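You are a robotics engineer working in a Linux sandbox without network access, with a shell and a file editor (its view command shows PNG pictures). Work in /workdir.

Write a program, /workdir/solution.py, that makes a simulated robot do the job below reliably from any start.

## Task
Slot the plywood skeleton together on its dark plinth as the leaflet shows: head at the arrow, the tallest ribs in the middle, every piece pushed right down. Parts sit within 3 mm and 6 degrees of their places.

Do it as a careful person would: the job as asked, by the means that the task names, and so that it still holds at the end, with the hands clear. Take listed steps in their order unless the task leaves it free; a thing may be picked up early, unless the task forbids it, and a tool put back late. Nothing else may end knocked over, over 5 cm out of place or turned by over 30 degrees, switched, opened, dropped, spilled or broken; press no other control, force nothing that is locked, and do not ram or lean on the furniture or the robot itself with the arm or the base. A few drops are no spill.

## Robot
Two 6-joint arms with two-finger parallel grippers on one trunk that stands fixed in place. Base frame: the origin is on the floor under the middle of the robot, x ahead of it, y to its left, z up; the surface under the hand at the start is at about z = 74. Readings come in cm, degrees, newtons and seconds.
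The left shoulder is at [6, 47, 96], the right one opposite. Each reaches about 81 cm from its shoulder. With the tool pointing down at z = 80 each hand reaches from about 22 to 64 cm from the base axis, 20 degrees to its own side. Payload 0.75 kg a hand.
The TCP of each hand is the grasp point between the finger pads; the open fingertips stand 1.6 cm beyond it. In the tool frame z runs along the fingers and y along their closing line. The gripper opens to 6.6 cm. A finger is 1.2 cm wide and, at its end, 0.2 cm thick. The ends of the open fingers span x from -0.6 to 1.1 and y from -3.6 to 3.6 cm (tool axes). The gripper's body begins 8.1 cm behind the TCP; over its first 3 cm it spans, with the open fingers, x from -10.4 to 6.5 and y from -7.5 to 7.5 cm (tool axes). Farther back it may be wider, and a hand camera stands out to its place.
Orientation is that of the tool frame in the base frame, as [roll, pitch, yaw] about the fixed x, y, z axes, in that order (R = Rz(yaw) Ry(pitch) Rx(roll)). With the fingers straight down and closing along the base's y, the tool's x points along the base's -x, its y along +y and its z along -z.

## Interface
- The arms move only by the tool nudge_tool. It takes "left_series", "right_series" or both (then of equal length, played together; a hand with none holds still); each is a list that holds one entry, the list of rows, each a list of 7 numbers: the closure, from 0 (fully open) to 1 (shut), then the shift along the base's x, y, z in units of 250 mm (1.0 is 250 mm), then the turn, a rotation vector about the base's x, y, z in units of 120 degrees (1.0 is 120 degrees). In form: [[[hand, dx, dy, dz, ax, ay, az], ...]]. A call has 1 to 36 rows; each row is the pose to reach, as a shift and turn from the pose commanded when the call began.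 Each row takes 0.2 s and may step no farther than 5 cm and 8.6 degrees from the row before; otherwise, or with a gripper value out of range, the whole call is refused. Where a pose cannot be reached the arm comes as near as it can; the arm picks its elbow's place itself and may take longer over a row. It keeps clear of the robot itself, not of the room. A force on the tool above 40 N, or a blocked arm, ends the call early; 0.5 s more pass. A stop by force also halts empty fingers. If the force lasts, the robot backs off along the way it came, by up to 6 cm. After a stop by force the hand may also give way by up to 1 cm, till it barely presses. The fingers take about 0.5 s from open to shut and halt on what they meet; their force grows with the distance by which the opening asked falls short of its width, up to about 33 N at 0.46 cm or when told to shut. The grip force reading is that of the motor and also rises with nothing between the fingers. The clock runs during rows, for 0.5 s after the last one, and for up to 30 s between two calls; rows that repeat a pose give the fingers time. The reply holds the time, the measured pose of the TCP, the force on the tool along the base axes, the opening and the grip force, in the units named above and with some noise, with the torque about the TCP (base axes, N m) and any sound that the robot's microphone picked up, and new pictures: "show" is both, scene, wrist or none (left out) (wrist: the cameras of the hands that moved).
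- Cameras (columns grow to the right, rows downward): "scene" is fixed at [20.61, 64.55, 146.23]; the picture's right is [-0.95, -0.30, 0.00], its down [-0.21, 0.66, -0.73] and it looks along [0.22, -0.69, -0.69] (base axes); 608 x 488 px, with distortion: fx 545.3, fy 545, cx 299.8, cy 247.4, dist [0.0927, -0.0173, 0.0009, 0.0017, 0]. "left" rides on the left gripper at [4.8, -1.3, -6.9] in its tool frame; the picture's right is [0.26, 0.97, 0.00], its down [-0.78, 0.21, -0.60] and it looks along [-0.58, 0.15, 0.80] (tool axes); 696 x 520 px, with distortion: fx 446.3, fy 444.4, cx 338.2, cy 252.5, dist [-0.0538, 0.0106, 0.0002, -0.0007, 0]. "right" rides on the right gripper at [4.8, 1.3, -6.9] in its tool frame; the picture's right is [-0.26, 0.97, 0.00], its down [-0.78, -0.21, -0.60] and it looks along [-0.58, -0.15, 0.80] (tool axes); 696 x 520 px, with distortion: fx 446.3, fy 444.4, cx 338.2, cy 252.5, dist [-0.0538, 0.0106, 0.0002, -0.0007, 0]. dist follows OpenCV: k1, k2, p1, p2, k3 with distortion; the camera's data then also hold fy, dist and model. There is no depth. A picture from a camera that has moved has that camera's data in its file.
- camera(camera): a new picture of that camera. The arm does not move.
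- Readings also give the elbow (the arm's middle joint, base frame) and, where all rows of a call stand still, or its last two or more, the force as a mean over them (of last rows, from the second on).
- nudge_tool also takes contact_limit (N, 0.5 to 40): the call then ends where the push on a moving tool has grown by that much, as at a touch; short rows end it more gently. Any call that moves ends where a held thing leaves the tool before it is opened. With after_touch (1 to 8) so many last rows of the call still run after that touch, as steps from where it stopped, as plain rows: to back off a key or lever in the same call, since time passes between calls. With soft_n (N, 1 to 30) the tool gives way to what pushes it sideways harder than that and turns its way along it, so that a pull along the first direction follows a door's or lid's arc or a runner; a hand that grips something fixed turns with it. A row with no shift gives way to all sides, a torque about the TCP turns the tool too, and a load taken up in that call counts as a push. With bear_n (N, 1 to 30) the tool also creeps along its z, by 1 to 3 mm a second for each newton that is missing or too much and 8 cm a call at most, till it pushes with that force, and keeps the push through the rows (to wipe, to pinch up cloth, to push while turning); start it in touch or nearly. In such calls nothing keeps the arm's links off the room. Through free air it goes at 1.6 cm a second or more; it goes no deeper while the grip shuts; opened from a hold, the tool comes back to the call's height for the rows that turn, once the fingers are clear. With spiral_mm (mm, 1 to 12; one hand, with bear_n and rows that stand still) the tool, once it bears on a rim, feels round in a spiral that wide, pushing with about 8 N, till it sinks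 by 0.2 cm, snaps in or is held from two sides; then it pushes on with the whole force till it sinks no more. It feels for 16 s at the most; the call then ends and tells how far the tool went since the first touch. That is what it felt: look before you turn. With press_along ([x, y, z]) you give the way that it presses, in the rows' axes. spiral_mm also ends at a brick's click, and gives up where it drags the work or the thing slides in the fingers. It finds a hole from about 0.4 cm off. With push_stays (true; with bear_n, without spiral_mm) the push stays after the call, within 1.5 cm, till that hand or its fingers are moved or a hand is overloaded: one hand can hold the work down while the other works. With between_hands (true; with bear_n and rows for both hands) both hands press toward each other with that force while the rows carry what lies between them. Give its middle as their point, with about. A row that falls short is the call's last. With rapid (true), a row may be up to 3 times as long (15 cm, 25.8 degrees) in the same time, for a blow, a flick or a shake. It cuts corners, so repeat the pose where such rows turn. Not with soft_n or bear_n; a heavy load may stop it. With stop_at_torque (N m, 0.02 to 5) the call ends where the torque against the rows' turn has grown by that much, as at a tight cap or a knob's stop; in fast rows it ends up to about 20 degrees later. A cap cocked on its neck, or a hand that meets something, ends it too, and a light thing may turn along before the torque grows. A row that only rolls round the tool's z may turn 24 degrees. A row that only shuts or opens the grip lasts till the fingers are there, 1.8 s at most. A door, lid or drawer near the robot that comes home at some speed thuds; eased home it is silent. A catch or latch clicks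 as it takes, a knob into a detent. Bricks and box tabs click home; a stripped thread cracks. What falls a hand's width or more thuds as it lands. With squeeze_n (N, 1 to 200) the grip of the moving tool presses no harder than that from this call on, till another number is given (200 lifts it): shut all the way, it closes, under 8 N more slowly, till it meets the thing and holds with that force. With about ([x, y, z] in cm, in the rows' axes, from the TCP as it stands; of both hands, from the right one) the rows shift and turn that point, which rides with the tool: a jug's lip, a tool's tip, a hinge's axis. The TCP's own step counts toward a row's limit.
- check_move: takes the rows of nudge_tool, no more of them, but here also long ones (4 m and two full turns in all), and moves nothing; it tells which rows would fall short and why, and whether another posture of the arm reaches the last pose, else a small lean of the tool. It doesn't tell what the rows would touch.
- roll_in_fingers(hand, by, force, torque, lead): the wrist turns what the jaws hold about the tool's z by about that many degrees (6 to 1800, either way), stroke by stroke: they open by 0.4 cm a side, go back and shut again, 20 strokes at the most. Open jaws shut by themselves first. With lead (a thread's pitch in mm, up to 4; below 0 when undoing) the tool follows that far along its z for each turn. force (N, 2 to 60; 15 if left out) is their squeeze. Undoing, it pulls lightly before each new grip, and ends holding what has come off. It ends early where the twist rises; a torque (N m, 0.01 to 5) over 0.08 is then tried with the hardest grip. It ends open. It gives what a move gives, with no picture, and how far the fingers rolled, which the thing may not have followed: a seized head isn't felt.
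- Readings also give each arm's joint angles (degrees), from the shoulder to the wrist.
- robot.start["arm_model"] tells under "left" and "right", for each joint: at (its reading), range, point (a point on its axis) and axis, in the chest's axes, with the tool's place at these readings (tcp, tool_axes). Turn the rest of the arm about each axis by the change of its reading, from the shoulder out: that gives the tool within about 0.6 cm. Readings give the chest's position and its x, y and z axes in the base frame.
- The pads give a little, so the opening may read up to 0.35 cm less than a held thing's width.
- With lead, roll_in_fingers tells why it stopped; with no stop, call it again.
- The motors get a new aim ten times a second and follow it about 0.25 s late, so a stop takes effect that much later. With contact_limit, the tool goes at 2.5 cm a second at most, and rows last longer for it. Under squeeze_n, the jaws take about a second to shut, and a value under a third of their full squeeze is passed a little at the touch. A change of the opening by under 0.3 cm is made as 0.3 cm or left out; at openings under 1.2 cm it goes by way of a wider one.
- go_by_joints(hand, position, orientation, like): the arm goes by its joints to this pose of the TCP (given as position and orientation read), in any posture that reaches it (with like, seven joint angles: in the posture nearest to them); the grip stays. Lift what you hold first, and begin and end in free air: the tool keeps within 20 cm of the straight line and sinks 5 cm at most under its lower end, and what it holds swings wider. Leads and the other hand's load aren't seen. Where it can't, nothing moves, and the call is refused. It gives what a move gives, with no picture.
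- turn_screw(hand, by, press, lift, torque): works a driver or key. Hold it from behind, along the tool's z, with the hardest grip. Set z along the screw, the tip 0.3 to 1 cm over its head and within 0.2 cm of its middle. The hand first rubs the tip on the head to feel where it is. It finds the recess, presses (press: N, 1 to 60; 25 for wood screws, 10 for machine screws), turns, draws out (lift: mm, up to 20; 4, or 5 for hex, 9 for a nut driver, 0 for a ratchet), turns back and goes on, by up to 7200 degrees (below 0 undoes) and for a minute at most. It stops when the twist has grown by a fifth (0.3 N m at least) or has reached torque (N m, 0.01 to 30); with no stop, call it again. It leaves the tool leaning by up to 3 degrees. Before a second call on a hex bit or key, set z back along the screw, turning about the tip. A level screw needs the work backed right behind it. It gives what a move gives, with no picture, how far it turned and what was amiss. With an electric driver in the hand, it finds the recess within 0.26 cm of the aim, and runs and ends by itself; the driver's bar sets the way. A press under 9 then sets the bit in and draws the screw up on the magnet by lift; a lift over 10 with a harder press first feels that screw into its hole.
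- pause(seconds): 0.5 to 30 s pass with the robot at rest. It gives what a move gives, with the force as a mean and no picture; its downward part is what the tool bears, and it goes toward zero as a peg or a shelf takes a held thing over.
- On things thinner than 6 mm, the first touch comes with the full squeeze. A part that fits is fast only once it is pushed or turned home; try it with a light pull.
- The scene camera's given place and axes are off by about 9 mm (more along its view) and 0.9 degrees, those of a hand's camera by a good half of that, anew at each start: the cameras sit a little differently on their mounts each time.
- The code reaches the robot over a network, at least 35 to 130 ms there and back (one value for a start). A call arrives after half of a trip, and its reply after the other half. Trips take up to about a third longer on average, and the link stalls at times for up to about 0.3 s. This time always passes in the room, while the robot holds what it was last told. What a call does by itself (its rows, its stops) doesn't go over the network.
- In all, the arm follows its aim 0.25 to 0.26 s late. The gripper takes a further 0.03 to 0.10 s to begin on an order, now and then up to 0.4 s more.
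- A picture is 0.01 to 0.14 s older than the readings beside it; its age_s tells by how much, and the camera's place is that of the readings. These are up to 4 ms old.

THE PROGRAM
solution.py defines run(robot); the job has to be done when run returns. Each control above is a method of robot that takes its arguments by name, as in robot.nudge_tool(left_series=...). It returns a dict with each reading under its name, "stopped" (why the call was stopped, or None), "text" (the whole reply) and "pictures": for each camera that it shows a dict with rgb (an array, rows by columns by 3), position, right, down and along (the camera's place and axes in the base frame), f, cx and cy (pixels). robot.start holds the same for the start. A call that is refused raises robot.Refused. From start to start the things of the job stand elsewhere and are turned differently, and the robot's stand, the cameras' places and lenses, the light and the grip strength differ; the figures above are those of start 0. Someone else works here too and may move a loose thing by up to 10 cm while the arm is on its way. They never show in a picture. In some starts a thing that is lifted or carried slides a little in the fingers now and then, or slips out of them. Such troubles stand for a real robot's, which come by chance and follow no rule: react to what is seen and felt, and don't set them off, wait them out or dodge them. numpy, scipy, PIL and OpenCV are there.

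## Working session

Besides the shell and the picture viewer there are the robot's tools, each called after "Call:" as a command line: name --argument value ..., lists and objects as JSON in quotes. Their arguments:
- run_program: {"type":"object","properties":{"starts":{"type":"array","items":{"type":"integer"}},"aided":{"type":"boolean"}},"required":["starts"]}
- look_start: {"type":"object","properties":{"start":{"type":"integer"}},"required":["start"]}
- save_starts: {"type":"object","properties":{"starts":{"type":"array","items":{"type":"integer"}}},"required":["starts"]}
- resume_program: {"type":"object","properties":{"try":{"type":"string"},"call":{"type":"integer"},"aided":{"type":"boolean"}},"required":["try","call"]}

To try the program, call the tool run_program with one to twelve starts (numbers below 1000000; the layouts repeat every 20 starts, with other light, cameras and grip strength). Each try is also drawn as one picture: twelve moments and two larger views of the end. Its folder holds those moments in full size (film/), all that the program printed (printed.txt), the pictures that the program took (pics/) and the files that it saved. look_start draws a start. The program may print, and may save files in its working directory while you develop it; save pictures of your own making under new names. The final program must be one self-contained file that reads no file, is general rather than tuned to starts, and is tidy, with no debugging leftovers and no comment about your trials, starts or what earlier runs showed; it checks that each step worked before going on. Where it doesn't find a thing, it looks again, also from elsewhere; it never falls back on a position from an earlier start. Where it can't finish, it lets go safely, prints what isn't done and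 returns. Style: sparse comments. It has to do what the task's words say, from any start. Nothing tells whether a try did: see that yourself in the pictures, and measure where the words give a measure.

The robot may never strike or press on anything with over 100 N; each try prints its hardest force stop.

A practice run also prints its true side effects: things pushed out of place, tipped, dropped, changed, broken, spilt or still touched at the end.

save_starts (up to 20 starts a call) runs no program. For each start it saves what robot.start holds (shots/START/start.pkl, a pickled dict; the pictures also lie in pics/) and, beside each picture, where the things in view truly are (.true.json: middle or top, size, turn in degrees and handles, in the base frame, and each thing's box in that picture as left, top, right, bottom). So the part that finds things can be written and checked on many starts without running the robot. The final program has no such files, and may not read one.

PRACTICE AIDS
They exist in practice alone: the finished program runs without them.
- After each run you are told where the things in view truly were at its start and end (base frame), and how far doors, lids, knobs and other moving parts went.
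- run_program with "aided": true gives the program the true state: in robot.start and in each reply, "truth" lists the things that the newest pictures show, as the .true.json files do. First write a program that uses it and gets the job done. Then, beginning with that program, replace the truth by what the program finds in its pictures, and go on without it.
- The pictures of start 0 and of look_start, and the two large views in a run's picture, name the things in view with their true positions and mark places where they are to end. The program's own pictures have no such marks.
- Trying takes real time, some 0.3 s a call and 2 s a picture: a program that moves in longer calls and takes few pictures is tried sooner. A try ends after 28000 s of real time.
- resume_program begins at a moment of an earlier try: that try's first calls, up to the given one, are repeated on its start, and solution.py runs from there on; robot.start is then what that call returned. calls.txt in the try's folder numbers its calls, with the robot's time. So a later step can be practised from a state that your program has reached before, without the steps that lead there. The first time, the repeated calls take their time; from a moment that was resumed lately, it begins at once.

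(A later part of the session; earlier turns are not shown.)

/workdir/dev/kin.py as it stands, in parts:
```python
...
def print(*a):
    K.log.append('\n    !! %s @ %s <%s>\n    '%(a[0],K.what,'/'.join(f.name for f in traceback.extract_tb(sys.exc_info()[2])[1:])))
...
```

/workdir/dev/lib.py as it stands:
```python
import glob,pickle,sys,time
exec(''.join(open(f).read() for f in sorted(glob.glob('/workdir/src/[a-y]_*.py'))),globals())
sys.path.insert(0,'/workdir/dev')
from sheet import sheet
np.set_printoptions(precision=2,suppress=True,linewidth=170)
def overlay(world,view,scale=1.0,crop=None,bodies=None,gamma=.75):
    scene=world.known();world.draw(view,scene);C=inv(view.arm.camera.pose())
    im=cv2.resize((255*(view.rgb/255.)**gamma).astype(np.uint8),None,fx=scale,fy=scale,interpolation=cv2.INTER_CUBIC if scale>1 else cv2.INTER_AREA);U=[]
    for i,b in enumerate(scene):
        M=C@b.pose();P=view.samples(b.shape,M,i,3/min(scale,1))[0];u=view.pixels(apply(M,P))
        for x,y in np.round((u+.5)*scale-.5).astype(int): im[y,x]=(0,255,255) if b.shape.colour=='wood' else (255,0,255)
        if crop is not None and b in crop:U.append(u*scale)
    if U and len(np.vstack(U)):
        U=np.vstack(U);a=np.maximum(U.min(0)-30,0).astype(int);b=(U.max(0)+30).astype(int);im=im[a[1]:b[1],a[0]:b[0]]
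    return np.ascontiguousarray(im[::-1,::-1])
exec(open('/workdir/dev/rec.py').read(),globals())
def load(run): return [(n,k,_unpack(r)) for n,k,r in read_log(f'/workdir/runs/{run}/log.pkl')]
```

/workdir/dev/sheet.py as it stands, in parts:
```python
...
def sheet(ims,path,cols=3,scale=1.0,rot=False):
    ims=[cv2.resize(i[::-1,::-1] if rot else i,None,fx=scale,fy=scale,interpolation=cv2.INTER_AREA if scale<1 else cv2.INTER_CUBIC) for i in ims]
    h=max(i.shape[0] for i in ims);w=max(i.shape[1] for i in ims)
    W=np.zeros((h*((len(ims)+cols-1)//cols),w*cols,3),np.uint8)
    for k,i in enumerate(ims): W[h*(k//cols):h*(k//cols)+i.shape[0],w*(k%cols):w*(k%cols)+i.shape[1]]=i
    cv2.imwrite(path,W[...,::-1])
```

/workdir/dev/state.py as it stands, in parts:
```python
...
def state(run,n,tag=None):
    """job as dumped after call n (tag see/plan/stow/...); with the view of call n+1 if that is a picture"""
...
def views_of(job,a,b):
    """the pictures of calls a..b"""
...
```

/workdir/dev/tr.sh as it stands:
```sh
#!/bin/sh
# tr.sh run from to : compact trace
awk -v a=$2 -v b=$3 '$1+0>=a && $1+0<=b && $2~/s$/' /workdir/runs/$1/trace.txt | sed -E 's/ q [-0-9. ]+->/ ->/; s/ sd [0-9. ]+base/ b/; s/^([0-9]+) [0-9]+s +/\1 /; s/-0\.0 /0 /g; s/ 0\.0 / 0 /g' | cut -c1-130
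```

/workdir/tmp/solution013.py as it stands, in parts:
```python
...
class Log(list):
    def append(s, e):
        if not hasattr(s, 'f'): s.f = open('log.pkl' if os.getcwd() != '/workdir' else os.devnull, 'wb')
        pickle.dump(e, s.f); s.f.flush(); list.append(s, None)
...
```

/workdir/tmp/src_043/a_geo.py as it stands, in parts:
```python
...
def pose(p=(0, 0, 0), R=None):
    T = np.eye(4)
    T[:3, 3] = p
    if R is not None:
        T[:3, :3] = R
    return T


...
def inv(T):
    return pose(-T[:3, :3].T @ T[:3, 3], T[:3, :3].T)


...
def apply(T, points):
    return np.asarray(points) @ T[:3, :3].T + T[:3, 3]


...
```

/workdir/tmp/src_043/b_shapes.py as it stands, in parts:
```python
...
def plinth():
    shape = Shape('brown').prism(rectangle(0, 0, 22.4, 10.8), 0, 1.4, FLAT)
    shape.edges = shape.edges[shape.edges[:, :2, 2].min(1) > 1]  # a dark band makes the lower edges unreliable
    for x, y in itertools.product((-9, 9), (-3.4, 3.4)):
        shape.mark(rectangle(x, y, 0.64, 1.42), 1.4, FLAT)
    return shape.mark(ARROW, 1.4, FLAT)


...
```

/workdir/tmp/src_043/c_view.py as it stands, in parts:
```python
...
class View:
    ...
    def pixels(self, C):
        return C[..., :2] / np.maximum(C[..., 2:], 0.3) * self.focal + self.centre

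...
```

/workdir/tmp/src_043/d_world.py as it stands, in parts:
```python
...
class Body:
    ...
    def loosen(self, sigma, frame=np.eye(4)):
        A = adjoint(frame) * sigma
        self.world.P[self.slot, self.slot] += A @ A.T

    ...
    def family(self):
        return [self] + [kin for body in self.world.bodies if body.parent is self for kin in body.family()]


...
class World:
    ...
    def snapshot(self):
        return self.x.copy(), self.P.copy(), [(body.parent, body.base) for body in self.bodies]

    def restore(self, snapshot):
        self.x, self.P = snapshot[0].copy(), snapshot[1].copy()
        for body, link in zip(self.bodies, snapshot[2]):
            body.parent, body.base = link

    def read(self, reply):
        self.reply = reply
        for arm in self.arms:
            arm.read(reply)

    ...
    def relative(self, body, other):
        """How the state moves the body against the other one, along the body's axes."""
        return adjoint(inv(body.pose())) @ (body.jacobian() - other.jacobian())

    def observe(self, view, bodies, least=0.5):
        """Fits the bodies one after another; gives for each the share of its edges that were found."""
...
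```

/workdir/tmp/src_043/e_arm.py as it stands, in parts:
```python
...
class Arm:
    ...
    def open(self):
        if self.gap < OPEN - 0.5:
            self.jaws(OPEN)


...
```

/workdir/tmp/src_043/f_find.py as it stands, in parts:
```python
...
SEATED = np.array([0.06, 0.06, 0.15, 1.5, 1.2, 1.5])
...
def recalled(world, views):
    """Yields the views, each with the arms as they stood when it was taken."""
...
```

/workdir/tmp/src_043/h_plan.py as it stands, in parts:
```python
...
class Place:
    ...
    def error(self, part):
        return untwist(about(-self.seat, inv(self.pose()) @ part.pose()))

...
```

```bash
cd /workdir; ls runs/040_start122/ ; tail -3 runs/041_start13/calls.txt; cat > solution.py <<'EOF'
def run(robot):
    seen = {}
    for r in [robot.start] + [robot.camera(camera=c) for c in ('scene', 'left', 'right')]:
        t = r.get('truth') or []
        print(len(t), [x for x in t if 'skull' in str(x) or 'neck' in str(x)])
EOF
cat runs/038_start122/printed.txt | cut -c1-700 | head; ls runs/040_start122/*.py 2>/dev/null && tail -20 runs/040_start122/*.py; head -3 runs/040_start122/calls.txt; tail -8 runs/040_start122/calls.txt
```

```text
calls.txt
film
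film.png
pics
printed.txt
solution.py
817 1371.6 s nudge_tool
818 1371.6 s camera
819 1377.7 s nudge_tool
16
dark plinth [51.9, -4.1, 74.7] -89.0 0 [74.0, 75.4]
pair of legs [51.7, 4.9, 78.0] -89.0 0 [74.5, 81.6]
pair of legs [52.1, -13.1, 78.0] -89.0 0 [74.5, 81.6]
backbone [52.0, -5.4, 80.8] -89.0 0 [78.1, 83.6]
shortest rib [51.8, 2.8, 81.5] -89.0 0 [78.0, 85.0]
short rib [51.8, 0.8, 82.4] -89.0 0 [78.0, 86.8]
tall rib [52.0, -7.1, 83.3] -89.0 0 [78.0, 88.6]
tallest rib [51.9, -3.2, 84.2] -89.0 0 [78.0, 90.4]
tallest rib [51.9, -5.2, 84.2] -89.0 0 [78.0, 90.4]
runs/040_start122/solution.py
def run(robot):
    def show(r):
        t = r.get('truth')
        t = t['things'] if isinstance(t, dict) else t
        print(len(t), [(x['centre'], x['yaw'], x['tilt'], x.get('foot_top_z')) for x in t if x['name'][:2] in ('sk',)])
    robot.nudge_tool(left_series=[[[0, 0, 0, 0.1 * k, 0, 0, 0] for k in (1, 2)]])
    robot.nudge_tool(left_series=[[[0, 0, 0, 0, 0, 0, 0.06 * k] for k in range(1, 9)]])
    for _ in range(6):
        robot.nudge_tool(left_series=[[[0, 0, 0.06 * k, 0, 0, 0, 0.03 * k] for k in (1, 2)]])
        show(robot.camera(camera='left'))
1 3.3 s nudge_tool
2 6.0 s nudge_tool
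3 6.1 s camera
652 987.8 s nudge_tool
653 987.8 s camera
654 988.8 s nudge_tool
655 988.9 s camera
656 989.8 s nudge_tool
657 989.9 s camera
658 990.8 s nudge_tool
659 990.9 s camera
```

```bash
cd /workdir; cp runs/040_start122/solution.py solution.py; sed -i "s/in ('sk',)/in ('sk', 'ne')/" solution.py
```

```text
(no output)
```

Call:
resume_program --try "041_start13" --call 819 --aided true

```text
start 13: the program ran to its end; ended at 1387 s after 14 calls; force stops 0; side effects: none; picture: runs/045_start13/film.png
truly, at the start (base frame, cm): dark plinth middle [48.2, 7.3, 74.7], turned -98.0 degrees; pair of legs middle [32.0, 6.2, 78.0], turned -89.0 degrees; pair of legs middle [32.3, 0.5, 78.0], turned -92.0 degrees; backbone middle [59.3, 7.6, 77.0], turned -92.0 degrees; shortest rib middle [31.6, 24.2, 78.0], turned -89.0 degrees; short rib middle [31.9, -13.9, 78.9], turned -92.0 degrees; tall rib middle [31.8, 13.4, 79.8], turned -89.0 degrees; tallest rib middle [31.4, 31.4, 80.7], turned -89.0 degrees; tallest rib middle [32.1, -6.7, 80.7], turned -92.0 degrees; tall rib middle [31.8, -17.5, 79.8], turned -92.0 degrees; short rib middle [31.7, 17.0, 78.9], turned -89.0 degrees; shortest rib middle [31.9, 9.8, 78.0], turned -89.0 degrees; tail bone middle [31.5, 27.8, 76.5], turned -89.0 degrees; tail bone middle [32.0, -10.3, 76.5], turned -92.0 degrees; neck crosspiece middle [32.2, -3.1, 75.9], turned -92.0 degrees; skull half middle [31.6, 20.6, 76.3], turned 1.0 degrees
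truly, at the end (base frame, cm): dark plinth middle [48.2, 7.3, 74.7], turned -98.0 degrees; pair of legs middle [47.0, -1.6, 78.0], turned -97.0 degrees; pair of legs middle [49.4, 16.2, 78.0], turned -97.0 degrees; backbone middle [48.0, 6.1, 80.8], turned -98.0 degrees; shortest rib middle [47.2, 0.4, 81.5], turned -98.0 degrees; short rib middle [47.5, 2.3, 82.4], turned -98.0 degrees; tall rib middle [48.6, 10.3, 83.3], turned -98.0 degrees; tallest rib middle [48.3, 8.3, 84.2], turned -98.0 degrees; tallest rib middle [48.0, 6.3, 84.2], turned -98.0 degrees; tall rib middle [47.8, 4.3, 83.3], turned -98.0 degrees; short rib middle [48.8, 12.3, 82.4], turned -98.0 degrees; shortest rib middle [49.1, 14.2, 81.5], turned -98.0 degrees; tail bone middle [46.6, -4.2, 81.2], turned -98.0 degrees; tail bone middle [46.3, -6.6, 80.2], turned -98.0 degrees; neck crosspiece middle [50.0, 20.6, 82.6], turned -98.0 degrees; skull half middle [48.8, 22.0, 83.3], turned -98.0 degrees
16 [([50.0, 20.6, 82.6], -98.0, 3, [81.1, 84.1]), ([48.8, 22.0, 83.3], -98.0, 5, [81.2, 85.4])]
16 [([50.0, 20.6, 82.6], -98.0, 3, [81.1, 84.1]), ([48.8, 22.0, 83.3], -98.0, 5, [81.2, 85.4])]
16 [([50.0, 20.6, 82.6], -98.0, 3, [81.1, 84.1]), ([48.8, 22.0, 83.3], -98.0, 5, [81.2, 85.4])]
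16 [([50.0, 20.6, 82.6], -98.0, 3, [81.1, 84.1]), ([48.8, 22.0, 83.3], -98.0, 5, [81.2, 85.4])]
16 [([50.0, 20.6, 82.6], -98.0, 3, [81.1, 84.1]), ([48.8, 22.0, 83.3], -98.0, 5, [81.2, 85.4])]
16 [([50.0, 20.6, 82.6], -98.0, 3, [81.1, 84.1]), ([48.8, 22.0, 83.3], -98.0, 5, [81.2, 85.4])]
```

```bash
cd /workdir; cat > solution.py <<'EOF'
def run(robot):
    def show(r):
        t = r.get('truth')
        t = t['things'] if isinstance(t, dict) else t
        print(len(t), [(x['centre'], x['yaw'], x['tilt']) for x in t if x['name'][:2] in ('sk', 'ne')])
    robot.nudge_tool(left_series=[[[0, 0.1 * k, 0, 0, 0, 0, 0] for k in (1, 2, 3)]])
    for _ in range(6):
        robot.nudge_tool(left_series=[[[0, 0, 0.06 * k, 0, 0.02 * k, 0, 0] for k in (1, 2)]])
        show(robot.camera(camera='left'))
EOF
```

```text
(no output)
```

Call:
resume_program --try "041_start13" --call 819 --aided true

```text
start 13: the program ran to its end; ended at 1385 s after 13 calls; force stops 0; side effects: none; picture: runs/046_start13/film.png
truly, at the start (base frame, cm): dark plinth middle [48.2, 7.3, 74.7], turned -98.0 degrees; pair of legs middle [32.0, 6.2, 78.0], turned -89.0 degrees; pair of legs middle [32.3, 0.5, 78.0], turned -92.0 degrees; backbone middle [59.3, 7.6, 77.0], turned -92.0 degrees; shortest rib middle [31.6, 24.2, 78.0], turned -89.0 degrees; short rib middle [31.9, -13.9, 78.9], turned -92.0 degrees; tall rib middle [31.8, 13.4, 79.8], turned -89.0 degrees; tallest rib middle [31.4, 31.4, 80.7], turned -89.0 degrees; tallest rib middle [32.1, -6.7, 80.7], turned -92.0 degrees; tall rib middle [31.8, -17.5, 79.8], turned -92.0 degrees; short rib middle [31.7, 17.0, 78.9], turned -89.0 degrees; shortest rib middle [31.9, 9.8, 78.0], turned -89.0 degrees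; tail bone middle [31.5, 27.8, 76.5], turned -89.0 degrees; tail bone middle [32.0, -10.3, 76.5], turned -92.0 degrees; neck crosspiece middle [32.2, -3.1, 75.9], turned -92.0 degrees; skull half middle [31.6, 20.6, 76.3], turned 1.0 degrees
truly, at the end (base frame, cm): dark plinth middle [48.2, 7.3, 74.7], turned -98.0 degrees; pair of legs middle [47.0, -1.6, 78.0], turned -97.0 degrees; pair of legs middle [49.4, 16.2, 78.0], turned -97.0 degrees; backbone middle [48.0, 6.1, 80.8], turned -98.0 degrees; shortest rib middle [47.2, 0.4, 81.5], turned -98.0 degrees; short rib middle [47.5, 2.3, 82.4], turned -98.0 degrees; tall rib middle [48.6, 10.3, 83.3], turned -98.0 degrees; tallest rib middle [48.3, 8.3, 84.2], turned -98.0 degrees; tallest rib middle [48.0, 6.3, 84.2], turned -98.0 degrees; tall rib middle [47.8, 4.3, 83.3], turned -98.0 degrees; short rib middle [48.8, 12.3, 82.4], turned -98.0 degrees; shortest rib middle [49.1, 14.2, 81.5], turned -98.0 degrees; tail bone middle [46.6, -4.2, 81.2], turned -98.0 degrees; tail bone middle [46.3, -6.6, 80.2], turned -98.0 degrees; neck crosspiece middle [50.0, 20.6, 82.6], turned -98.0 degrees; skull half middle [48.8, 22.0, 83.3], turned -98.0 degrees
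16 [([50.0, 20.6, 82.6], -98.0, 3), ([48.8, 22.0, 83.3], -98.0, 5)]
16 [([50.0, 20.6, 82.6], -98.0, 3), ([48.8, 22.0, 83.3], -98.0, 5)]
16 [([50.0, 20.6, 82.6], -98.0, 3), ([48.8, 22.0, 83.3], -98.0, 5)]
16 [([50.0, 20.6, 82.6], -98.0, 3), ([48.8, 22.0, 83.3], -98.0, 5)]
16 [([50.0, 20.6, 82.6], -98.0, 3), ([48.8, 22.0, 83.3], -98.0, 5)]
16 [([50.0, 20.6, 82.6], -98.0, 3), ([48.8, 22.0, 83.3], -98.0, 5)]
```

```bash
cd /workdir; cat > solution.py <<'EOF'
def run(robot):
    def show(r):
        t = r.get('truth')
        t = t['things'] if isinstance(t, dict) else t
        print(len(t), [(x['centre'], x['yaw'], x['tilt']) for x in t if x['name'][:2] in ('sk', 'ne')])
    for _ in range(9):
        robot.nudge_tool(left_series=[[[0, 0, 0, 0, 0, 0, 0.04 * k] for k in (1, 2)]])
        show(robot.camera(camera='left'))
EOF
```

```text
(no output)
```

Call:
resume_program --try "041_start13" --call 819 --aided true

```text
start 13: the program ran to its end; ended at 1387 s after 18 calls; force stops 0; side effects: none; picture: runs/047_start13/film.png
truly, at the start (base frame, cm): dark plinth middle [48.2, 7.3, 74.7], turned -98.0 degrees; pair of legs middle [32.0, 6.2, 78.0], turned -89.0 degrees; pair of legs middle [32.3, 0.5, 78.0], turned -92.0 degrees; backbone middle [59.3, 7.6, 77.0], turned -92.0 degrees; shortest rib middle [31.6, 24.2, 78.0], turned -89.0 degrees; short rib middle [31.9, -13.9, 78.9], turned -92.0 degrees; tall rib middle [31.8, 13.4, 79.8], turned -89.0 degrees; tallest rib middle [31.4, 31.4, 80.7], turned -89.0 degrees; tallest rib middle [32.1, -6.7, 80.7], turned -92.0 degrees; tall rib middle [31.8, -17.5, 79.8], turned -92.0 degrees; short rib middle [31.7, 17.0, 78.9], turned -89.0 degrees; shortest rib middle [31.9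, 9.8, 78.0], turned -89.0 degrees; tail bone middle [31.5, 27.8, 76.5], turned -89.0 degrees; tail bone middle [32.0, -10.3, 76.5], turned -92.0 degrees; neck crosspiece middle [32.2, -3.1, 75.9], turned -92.0 degrees; skull half middle [31.6, 20.6, 76.3], turned 1.0 degrees
truly, at the end (base frame, cm): dark plinth middle [48.2, 7.3, 74.7], turned -98.0 degrees; pair of legs middle [47.0, -1.6, 78.0], turned -97.0 degrees; pair of legs middle [49.4, 16.2, 78.0], turned -97.0 degrees; backbone middle [48.0, 6.1, 80.8], turned -98.0 degrees; shortest rib middle [47.2, 0.4, 81.5], turned -98.0 degrees; short rib middle [47.5, 2.3, 82.4], turned -98.0 degrees; tall rib middle [48.6, 10.3, 83.3], turned -98.0 degrees; tallest rib middle [48.3, 8.3, 84.2], turned -98.0 degrees; tallest rib middle [48.0, 6.3, 84.2], turned -98.0 degrees; tall rib middle [47.8, 4.3, 83.3], turned -98.0 degrees; short rib middle [48.8, 12.3, 82.4], turned -98.0 degrees; shortest rib middle [49.1, 14.2, 81.5], turned -98.0 degrees; tail bone middle [46.6, -4.2, 81.2], turned -98.0 degrees; tail bone middle [46.3, -6.6, 80.2], turned -98.0 degrees; neck crosspiece middle [50.0, 20.6, 82.6], turned -98.0 degrees; skull half middle [48.8, 22.0, 83.3], turned -98.0 degrees
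16 [([50.0, 20.6, 82.6], -98.0, 3), ([48.8, 22.0, 83.3], -98.0, 5)]
16 [([50.0, 20.6, 82.6], -98.0, 3), ([48.8, 22.0, 83.3], -98.0, 5)]
16 [([50.0, 20.6, 82.6], -98.0, 3), ([48.8, 22.0, 83.3], -98.0, 5)]
16 [([50.0, 20.6, 82.6], -98.0, 3), ([48.8, 22.0, 83.3], -98.0, 5)]
16 [([50.0, 20.6, 82.6], -98.0, 3), ([48.8, 22.0, 83.3], -98.0, 5)]
16 [([50.0, 20.6, 82.6], -98.0, 3), ([48.8, 22.0, 83.3], -98.0, 5)]
16 [([50.0, 20.6, 82.6], -98.0, 3), ([48.8, 22.0, 83.3], -98.0, 5)]
16 [([50.0, 20.6, 82.6], -98.0, 3), ([48.8, 22.0, 83.3], -98.0, 5)]
16 [([50.0, 20.6, 82.6], -98.0, 3), ([48.8, 22.0, 83.3], -98.0, 5)]
```

```bash
cd /workdir; dev/tr.sh 041_start13 775 819 | cut -c1-160; cat > tmp/t1.py <<'EOF'
exec(open('dev/state.py').read())
run='041_start13'
job,_=state(run,819,'check');w=job.world
idx=[i for i,e in enumerate(job.log[:job.n+1]) if e[0]=='camera'][-5:]
V=views_of(job,idx[0],job.n);ims=[];p=job.places[15]
before=w.snapshot()
for v in recalled(w,V):
    for q in job.places[13:]: q.part.loosen(SEATED*2,pose(q.seat))
    sh=w.observe(v,job.plinth.family())
    H=w.relative(p.part,job.plinth);sd=np.sqrt(np.diag(H@w.P@H.T))
    print(v.n,v.arm.side,sh[p.part],[q.error(q.part)[3:].round(1) for q in job.places[13:]],sd[3:])
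    im=overlay(w,v,3);u=(v.size-1-v.pixels(apply(inv(v.arm.camera.pose())@job.places[13].pose(),(0,0,2))))*3;x,y=np.clip(u-280,0,v.size*3-560).astype(int);ims.append(im[y:y+560,x:x+560])
    w.restore(before)
sheet(ims,'tmp/a.png',3,.9)
EOF
python tmp/t1.py
```

```text
776 gap 0.49 -0.1 0 0.4 |0.0 -0.1 0.0
776 PUT plinth -13.4 1.4
777 mv28 lag 1.0 -0.2 -1.0 -> -0.1 1.0 38.1 |0.0 0.2 0.2
779 vantage yaw 56 dip 28 dist 28 of 11
780 see l 988-----------898 err 0.2 -1.4 36.2 |-0.3 0.3 0.6 sunk -0.1 b 47.95 6.80 -97.9
781 see r -89-9999-9-8--899 err 0.2 -1.3 35.8 |-0.3 0.4 0.6 sunk -0.5 b 47.90 6.80 -97.9
782 mv1 lag 0.2 -1.0 0 -> 1.0 0.4 28.5 |-0.1 -0.1 0.1
783 see l 988-----------898 err 1.0 0.4 28.6 |-0.1 -0.1 0.1 sunk -0.5 b 47.88 6.80 -97.9
784 see r -89-9999-9-8--988 err 1.2 0.5 28.3 |-0.2 -0.2 0 sunk -0.5 b 47.88 6.80 -97.9
785 mv1 lag -1.0 0.1 -1.0 -> 0.1 -1.0 27.0 |-0.1 -0.1 0.0
786 mv1 lag -0.5 0.8 0.3 -> -0.8 -0.6 28.3 |0.1 0.2 0.1
787 mv1 lag -0.4 0.7 0.4 -> -0.7 -0.5 28.4 |0.1 0.2 0.1
788 mv1 lag -0.3 0.6 0.5 -> -0.6 -0.4 28.5 |0.1 0.2 0.1
789 mv4 lag -0.1 0.7 -0.6 -> -0.7 -0.1 16.9 |0.2 0.2 0.2
790 see l 978-----------899 err -0.6 -0.2 16.9 |0.2 -0.1 0.1 sunk -0.7 b 47.88 6.76 -97.9
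791 see r 989-9999-9-8--988 err -0.7 -0.1 17.0 |0.2 0 0.2 sunk -0.4 b 47.88 6.81 -97.9
793 mv3 lag -0.5 0.6 -0.9 -> -0.5 -0.6 6.6 |-0.1 -0.2 -0.2
794 see l 98------------888 err 0 -0.5 6.3 |0.1 -0.3 -0.2 sunk -0.6 b 47.86 6.80 -98.0
795 see r 979-9999-9-8--887 err -0.1 -0.4 6.5 |0.0 -0.2 -0.1 sunk -0.4 b 47.86 6.77 -97.9
796 mv1 lag -0.3 0.3 -1.2 -> -0.2 -0.4 4.3 |-0.1 0.1 -0.1
797 see l 98------------898 err 0 -0.4 4.1 |0.0 0 -0.2 sunk -0.8 b 47.88 6.78 -97.9
798 see r 979-9999-9-8--887 err 0 0 4.5 |-0.2 -0.1 -0.2 sunk -0.5 b 47.84 6.77 -98.1
799 mv1 lag 1.9 -1.0 -0.5 -> 0.7 2.1 3.0 |0.3 -0.3 0.1
800 see l 99------------998 err -0.5 0.8 4.9 |0.7 -0.2 0.1 sunk 1.4 b 47.88 6.74 -98.0
801 see r 989-9999-9-8--797 err -0.1 0.6 3.9 |0.7 -0.2 0.1 sunk 0.7 b 47.88 6.76 -97.8
802 mv1 lag 2.5 -1.1 0.1 -> 0.8 2.8 1.6 |0.5 -0.2 0.1
803 see l 98------------998 err 0.3 0.8 3.4 |-0.5 -2.1 -0.4 sunk 1.4 b 47.90 6.77 -97.9
804 see r 989-8999-9-9--796 err 0.4 0.7 4.0 |-0.6 -2.4 -0.5 sunk 2.2 b 47.82 6.76 -98.1
807 see r 9X9-XXXX-X-8--6X7 err 0.1 0.1 1.8 |-3.9 -5.3 -0.7 sunk 2.1 b 47.96 6.86 -97.3
810 vantage yaw 26 dip 58 dist 19 of 21
812 vantage yaw -32 dip 42 dist 26 of 13
815 vantage yaw 36 dip 28 dist 24 of 8
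817 vantage yaw 27 dip 58 dist 32 of 21
818 CHECK faults [] worst 0.9 1.0 0.3 |3.7 5.4 2.2 at [12  7  3 15 15  7]
818 STOW
819 PRINT The skeleton is complete.
807 right 0.7916666666666666 [array([-1.8,  1.5,  0.1]), array([-1.2, -4.9,  0.1]), array([-4.3, -5.4,  0.2])] [0.45 0.29 0.23]
811 left 0.9652173913043478 [array([-2.6,  1.2, -0.2]), array([-1. , -5.1,  0. ]), array([-4.2, -5.3, -0.2])] [0.3  0.21 0.18]
813 left None [array([-3.1,  6.8, -0.3]), array([-6.9, -5.3, -0.5]), array([-3.9, -5.4, -0.5])] [3.87 3.85 4.25]
816 right 0.7608695652173914 [array([-2.4,  1.3, -0. ]), array([-1.2, -5.2, -0. ]), array([-3.4, -4.8, -1.5])] [0.65 0.32 0.62]
818 right None [array([-3. ,  6.9, -0.2]), array([-7. , -5.2, -0.4]), array([-3.8, -5.3, -0.5])] [3.87 3.85 4.25]
```

View /workdir/tmp/a.png

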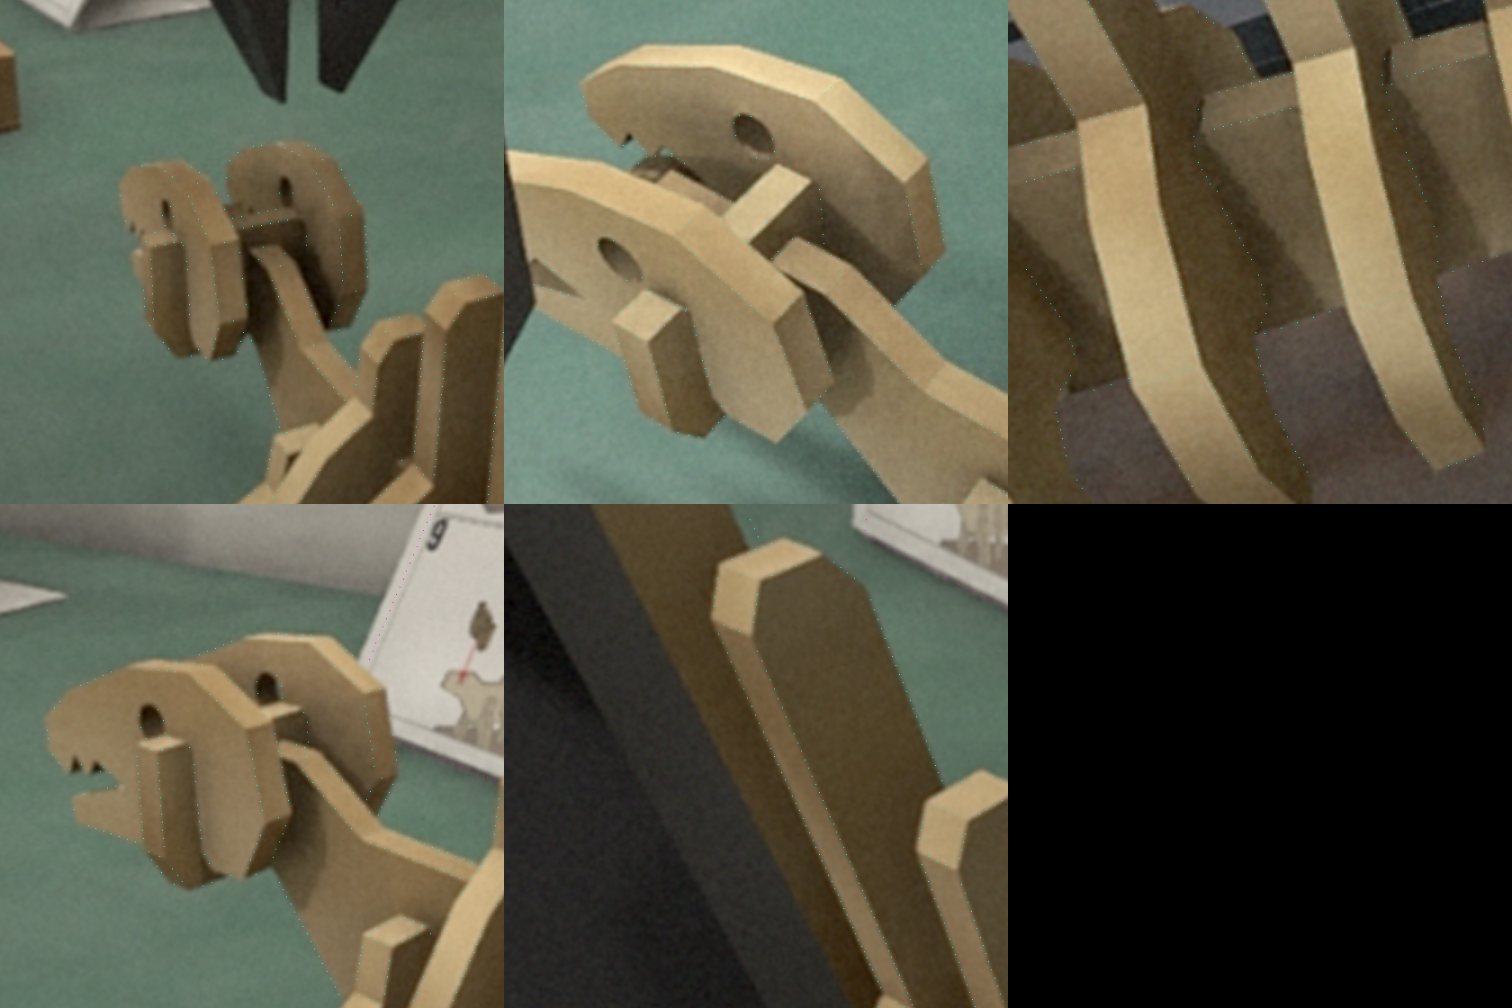

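```bash
cd /workdir; wc -l src/*.py; cat dev/mk.sh; diff -r src tmp/src_043 && echo same
```

```text
    97 src/a_geo.py
   196 src/b_shapes.py
   170 src/c_view.py
   197 src/d_world.py
   237 src/e_arm.py
   343 src/f_find.py
   256 src/g_room.py
   239 src/h_plan.py
   262 src/i_job.py
   212 src/j_job.py
  2209 total
#!/bin/sh
cd /workdir; cat src/[a-y]_*.py dev/rec.py dev/dump.py dev/trace.py > solution.py; for x in "$@"; do echo "$x" >> solution.py; done; python -m py_compile solution.py
same
```

```bash
cd /workdir; cat src/i_job.py
```

```text
# ---------------------------------------------------------------- taking and fitting pieces

TIPPED = np.array([0.01, 0.01, 0.01, 0.3, 1.2, 0.3])


def see(arm, base, part, doubt, frame=np.eye(4)):
    """Takes a picture and fits the base with what stands on it, and then the piece, more loosely if need be."""
    world, view = arm.world, arm.world.look(arm)
    bodies = [body for body in base.family() if body is not part] + [part]
    for body in bodies:
        body.loosen(NUDGED * 0.05 if body is base else SEATED * 0.1)
    shares = world.observe(view, bodies)
    for factor in (1, 3):
        if shares[part] == 0:
            before = world.snapshot()
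            part.loosen(doubt * factor, frame)
            shares.update(world.observe(view, [part], 0.65))
            if not shares[part]:
                world.restore(before)
    return shares


def grasp(move):
    arm, part, grip, base = move.arm, move.part, move.grip, move.part.root()

    def hand(distance):
        return part.pose() @ grip.backed(distance)

    way = -grip.held[:3, 2] if part.parent in arm.world.arms else grip.away
    looks = [part.pose() @ pose(way * distance) @ grip.local for distance in np.arange(4, 30, 1.5)]
    travel(arm, first_free(arm, looks, Room(arm), arm.cloud(OPEN), 2))
    arm.open()
    base.loosen(NUDGED)
    part.loosen(IN_GROOVE * (0.3, 1, 1, 1, 1, 1))
    shares = see(arm, base, part, SEATED * 1.5)
    if not (shares[base] or shares[part]) or shares[part] == 0:
        raise Trouble(f'the {part.name} is not where it was')
    arm.jaws(grip.opening)
    travel(arm, hand(2.5))
    arm.settle(hand(2.5), 0.2, tries=2)
    arm.move(hand(0.05), 0.7)
    arm.settle(hand(0), 0.13, tries=3)
    arm.jaws(0)
    if not -0.4 < arm.gap - grip.width < 0.25:
        raise Trouble(f'the fingers did not close on the {part.name}')
    slip = untwist(inv(arm.pose()) @ hand(0)) * (1, 0, 1, 0, 1, 0)
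    arm.hold(part, twist(slip) @ inv(grip.held))


def pick(move):
    """Takes the piece and lifts it; one that has fallen may have to be drawn out from under something."""
    arm, part, base = move.arm, move.part, move.part.root()
    make_way(arm, [part.pose() @ move.grip.local])
    grasp(move)
    base.loosen(NUDGED)
    if base is not part:
        arm.move(raised(arm.pose(), 3.2), 0.6)
    elif not get_clear(arm):
        part.parent = None
        raise Trouble(f'the {part.name} cannot be drawn out')


def hand_over(giver, choices):
    """Passes the load to the other hand; gives that hand's move to one of the places."""
    part = giver.load()
    part.loosen(IN_HAND * 2, inv(part.local()))
    see(giver, part, part, IN_HAND * 3, inv(part.local()))
    if not (offer := best_offer(giver, part, present_grip(giver), choices)):
        raise Trouble(f'the {part.name} cannot be handed over')
    T, move = offer
    make_way(giver, [T])
    travel(giver, T)
    grasp(move)
    giver.jaws(giver.gap + 1.3)
    giver.move(giver.pose() @ shift(z=-5), 0.7)
    return move


def lay_down(arm):
    """Lowers the load onto a free spot of the table and lets it go."""
    room, cloud, here = Room(arm), arm.cloud(), arm.pose()
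    height = here[2, 3] + room.floor + 0.15 - apply(here, cloud)[:, 2].min()
    room.floor -= 20
    spots = [pose((x, y, height), rot((0, 0, yaw)) @ here[:3, :3])
             for yaw in (0, 45, -45, 90, -90) for x in range(38, 54, 3) for y in range(-30, 31, 4)]
    for T in sorted(spots, key=lambda T: -room.clearance(T, cloud, 6)):
        if room.admits(T) and room.admits(raised(T, 3)):
            travel(arm, raised(T, 3))
            arm.move(T, 0.5)
            arm.load().parent = None
            return arm.jaws(arm.gap + 2)
    raise Trouble(f'the {arm.side} arm finds no spot to put its load down')


class Fitting:
    """Sets a held piece into its place, while the other hand's camera watches."""

    def __init__(self, move):
        self.move, self.arm, self.part, self.place = move, move.arm, move.part, move.place
        self.world, self.base, self.lead = move.arm.world, move.place.base, move.place.lead
        self.watcher, self.vantages, self.aside, self.caught = self.world.other(self.arm), [], 0.0, None
        self.way, self.slant = self.place.side(self.arm), self.place.slant
        # Held lightly, a blocked piece slides in the fingers rather than jam or tip the skeleton.
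        self.light = len(self.place.supports) == 1 and (self.place.overhangs or move.grip.width == PLY)

    def hand(self, lift, aside=0.0, lean=0.0, yaw=0.0):
        """The hand's pose for the piece at that height; once its fork has caught, the hand no longer twists it."""
        T = self.place.above(self.way, lift, aside, lean) @ turn(z=yaw)
        if self.caught is not None:
            T = T @ about(self.place.seat, turn(0, *untwist(inv(self.caught) @ self.part.local())[4:]))
        return T @ inv(self.part.local())

    def error(self):
        return self.place.error(self.part) * (1, self.way, 1, 1, 1, 1)

    def see(self, arm):
        return see(arm, self.base, self.part, IN_HAND * 2, inv(self.part.local()))

    def look(self, force=1.0):
        """Looks after a touch; gives the piece's shift and turn from its place."""
        self.base.loosen(NUDGED)
        self.part.loosen(IN_HAND * force, inv(self.part.local()))
        self.world.P[self.arm.wander, self.arm.wander] += np.diag(WANDER ** 2)
        for support in self.place.supports:
            support.part.loosen(SEATED, pose(support.seat))
        if self.place.overhangs:
            spine = next(body for body in self.base.family() if body.name == 'backbone')
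            spine.loosen(TIPPED, shift(9 * np.sign(self.place.nominal[0, 3]), 0, -4))
        self.see(self.arm)
        for again in range(3):
            if again:
                self.watch([self.arm.pose()])
            if self.see(self.watcher)[self.part]:
                return self.error()
        raise Trouble(f'the {self.part.name} does not show in the fingers')

    def arrive(self):
        poses = [self.hand(self.lead + h, *self.slant) for h in np.arange(1.5, 30)]
        above = first_free(self.arm, poses, Room(self.arm, alone=True), self.arm.sweep(), 0.9)
        make_way(self.arm, [above])
        travel(self.arm, above)

    def watch(self, poses=()):
        """Brings the other camera to a place that it has not had yet."""
        frame = self.place.pose() @ pose(self.place.seat + (0, 0, min(self.lead, 1)))
        others = [body for body in self.base.family() if body is not self.part]
        options = vantages(self.watcher, frame, [[self.part], others], poses, self.vantages)
        self.vantages += take_vantage(self.watcher, options)
        self.base.loosen(NUDGED)

    def sight(self):
        """Makes sure that the piece, its supports and most of what else stands there show where they should."""
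        for _ in range(3):
            self.watch([self.hand(0.8, *self.slant), self.hand(self.lead, *self.slant), self.hand(0)])
            own, shares = self.see(self.arm), self.see(self.watcher)
            upset = any(shares[support.part] == 0 and not own[support.part] for support in self.place.supports)
            if shares.pop(self.part) and mean_share(shares.values(), 0) > 0.4 and not upset:
                return
        raise Trouble(f'the {self.part.name} or its place does not show where it should')

    def hover(self):
        arm = self.arm
        if arm.miss(above := self.hand(self.lead + 1.2, *self.slant)) > 1.4:
            travel(arm, above)
        arm.move(self.hand(self.lead + 0.45, *self.slant))
        self.see(arm)
        self.see(self.watcher)
        goal, seat = self.hand(self.lead + 0.4, *self.slant), apply(self.part.local(), self.place.seat)
        arm.settle(goal, 0.08, seat)
        free = Room(arm, alone=True).clearance(self.hand(0), arm.cloud(loaded=False))
        if arm.miss(goal, seat) > 0.5 or arm.solve(self.hand(0), arm.q)[1] > 0.1 or free < -0.45:
            raise Trouble(f'the {self.part.name} cannot be held over its place with this grip')

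    def lower(self, lift, gain=0.0):
        """Goes to that height over the slot; with a gain, learns how far the arm drifts along the backbone."""
        self.arm.move(self.hand(lift, self.aside), 0.3)
        self.aside = np.clip(self.aside - gain * self.error()[1], -0.35, 0.35)

    def into_slot(self):
        """Lowers the piece until its fork catches, lines the slots up and goes on down."""
        self.caught = self.part.local()
        for _ in range(4):
            self.lower(1.75, 0.25)
            error = self.look(0.4)
            for lift in (1.65, 1.55, 1.5):
                if (norm(error[:2]) > 0.1 or error[2] > 2) and abs(error[4:]).max() < 6:
                    self.lower(lift, 0.25)
                    error = self.error()
            if norm(error[:2]) > 0.4 or error[2] > 2.1 or abs(error[4:]).max() > 6:
                return False
            if self.light:
                self.arm.jaws(0, 1)
            for lift in (0.75, 0.55, 0.35, 0.15) if self.light else (0.1,):
                self.lower(min(lift, error[2] - 0.05))
                expected, error = self.error()[2], self.look()
                if error[2] < 0.25 or error[2] > max(expected + 0.15, 0.85):
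                    break
                self.aside *= error[2] > 0.85
            if not 0.6 < error[2] < 1.3:
                return error[2] < 1
            self.aside -= 0.07 * np.sign(error[1]) * (abs(error[1]) > 0.1)
        return False

    def into_mortise(self):
        """Leans the piece so that its lower edge dips in, slides it to the far wall and wriggles it upright there."""
        def glide(*stations):
            self.arm.follow([self.hand(self.lead - depth, *rest) for depth, *rest in stations])

        glide(*((depth, y, LEAN) for depth, y in ((-0.1, -0.28), (0.15, -0.26), (0.3, -0.1), (0.4, 0.15), (0.45, 0.4))))
        push = 0.4
        while (error := self.look())[1] < -0.07 and error[2] > self.lead - 0.25 and push < 1:
            push += 0.3
            glide((0.45, push, LEAN))
        if abs(error[0]) > 0.22 + self.place.play or abs(error[1]) > 0.2:
            return False
        wriggle = (0.6, 1.2, 0.8, 0.4, 0, -0.4, -0.8, -1.2, -0.8, -0.4, 0)
        glide(*((0.5, push, lean, yaw) for lean, yaw in zip(np.linspace(9, 3, 11), wriggle)),
              (0.6, push), (0.75, 0.6 * push), (0.9, 0.2 * push))
        return self.look()[2] < self.lead - 0.3

    def let_go(self):
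        arm, part, place = self.arm, self.part, self.place
        if not self.light:
            arm.move(self.hand(-0.3), 0.3)
        back = (part.pose() @ self.move.flip)[:3, :3] @ self.move.grip.away
        place.fill(part)
        arm.jaws(self.move.grip.release)
        arm.move(within_reach(arm, pose(3 * back) @ arm.pose(), arm.stretch(arm.pose())), 0.7)
        self.base.loosen(NUDGED)
        for again in range(3):
            if again:
                park(arm)
                self.watch()
                part.loosen(SEATED, pose(place.seat))
            if see(self.watcher, self.base, part, SEATED * 2, pose(place.seat))[part] and place.takes(part):
                return
        place.vacate()
        raise Trouble(f'the {part.name} does not sit in its place')

    def withdraw(self):
        self.caught = None
        if self.arm.load():
            if len(self.place.supports) == 1:
                self.arm.jaws(0, 1)
            self.arm.move(raised(self.arm.pose(), max(self.lead + 0.5 - self.error()[2], 0.1)), 0.5)
            self.arm.jaws(0)

    def run(self):
        self.arm.hold(self.part, self.part.local() @ self.move.flip)
        self.arrive()
        for attempt in range(3 if self.place.supports else 8):
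            if attempt in (0, 1, 2, 5):
                self.sight()
            self.hover()
            try:
                if self.into_slot() if self.place.supports else self.into_mortise():
                    return self.let_go()
            finally:
                self.withdraw()
        raise Trouble(f'the {self.part.name} does not go in')
```

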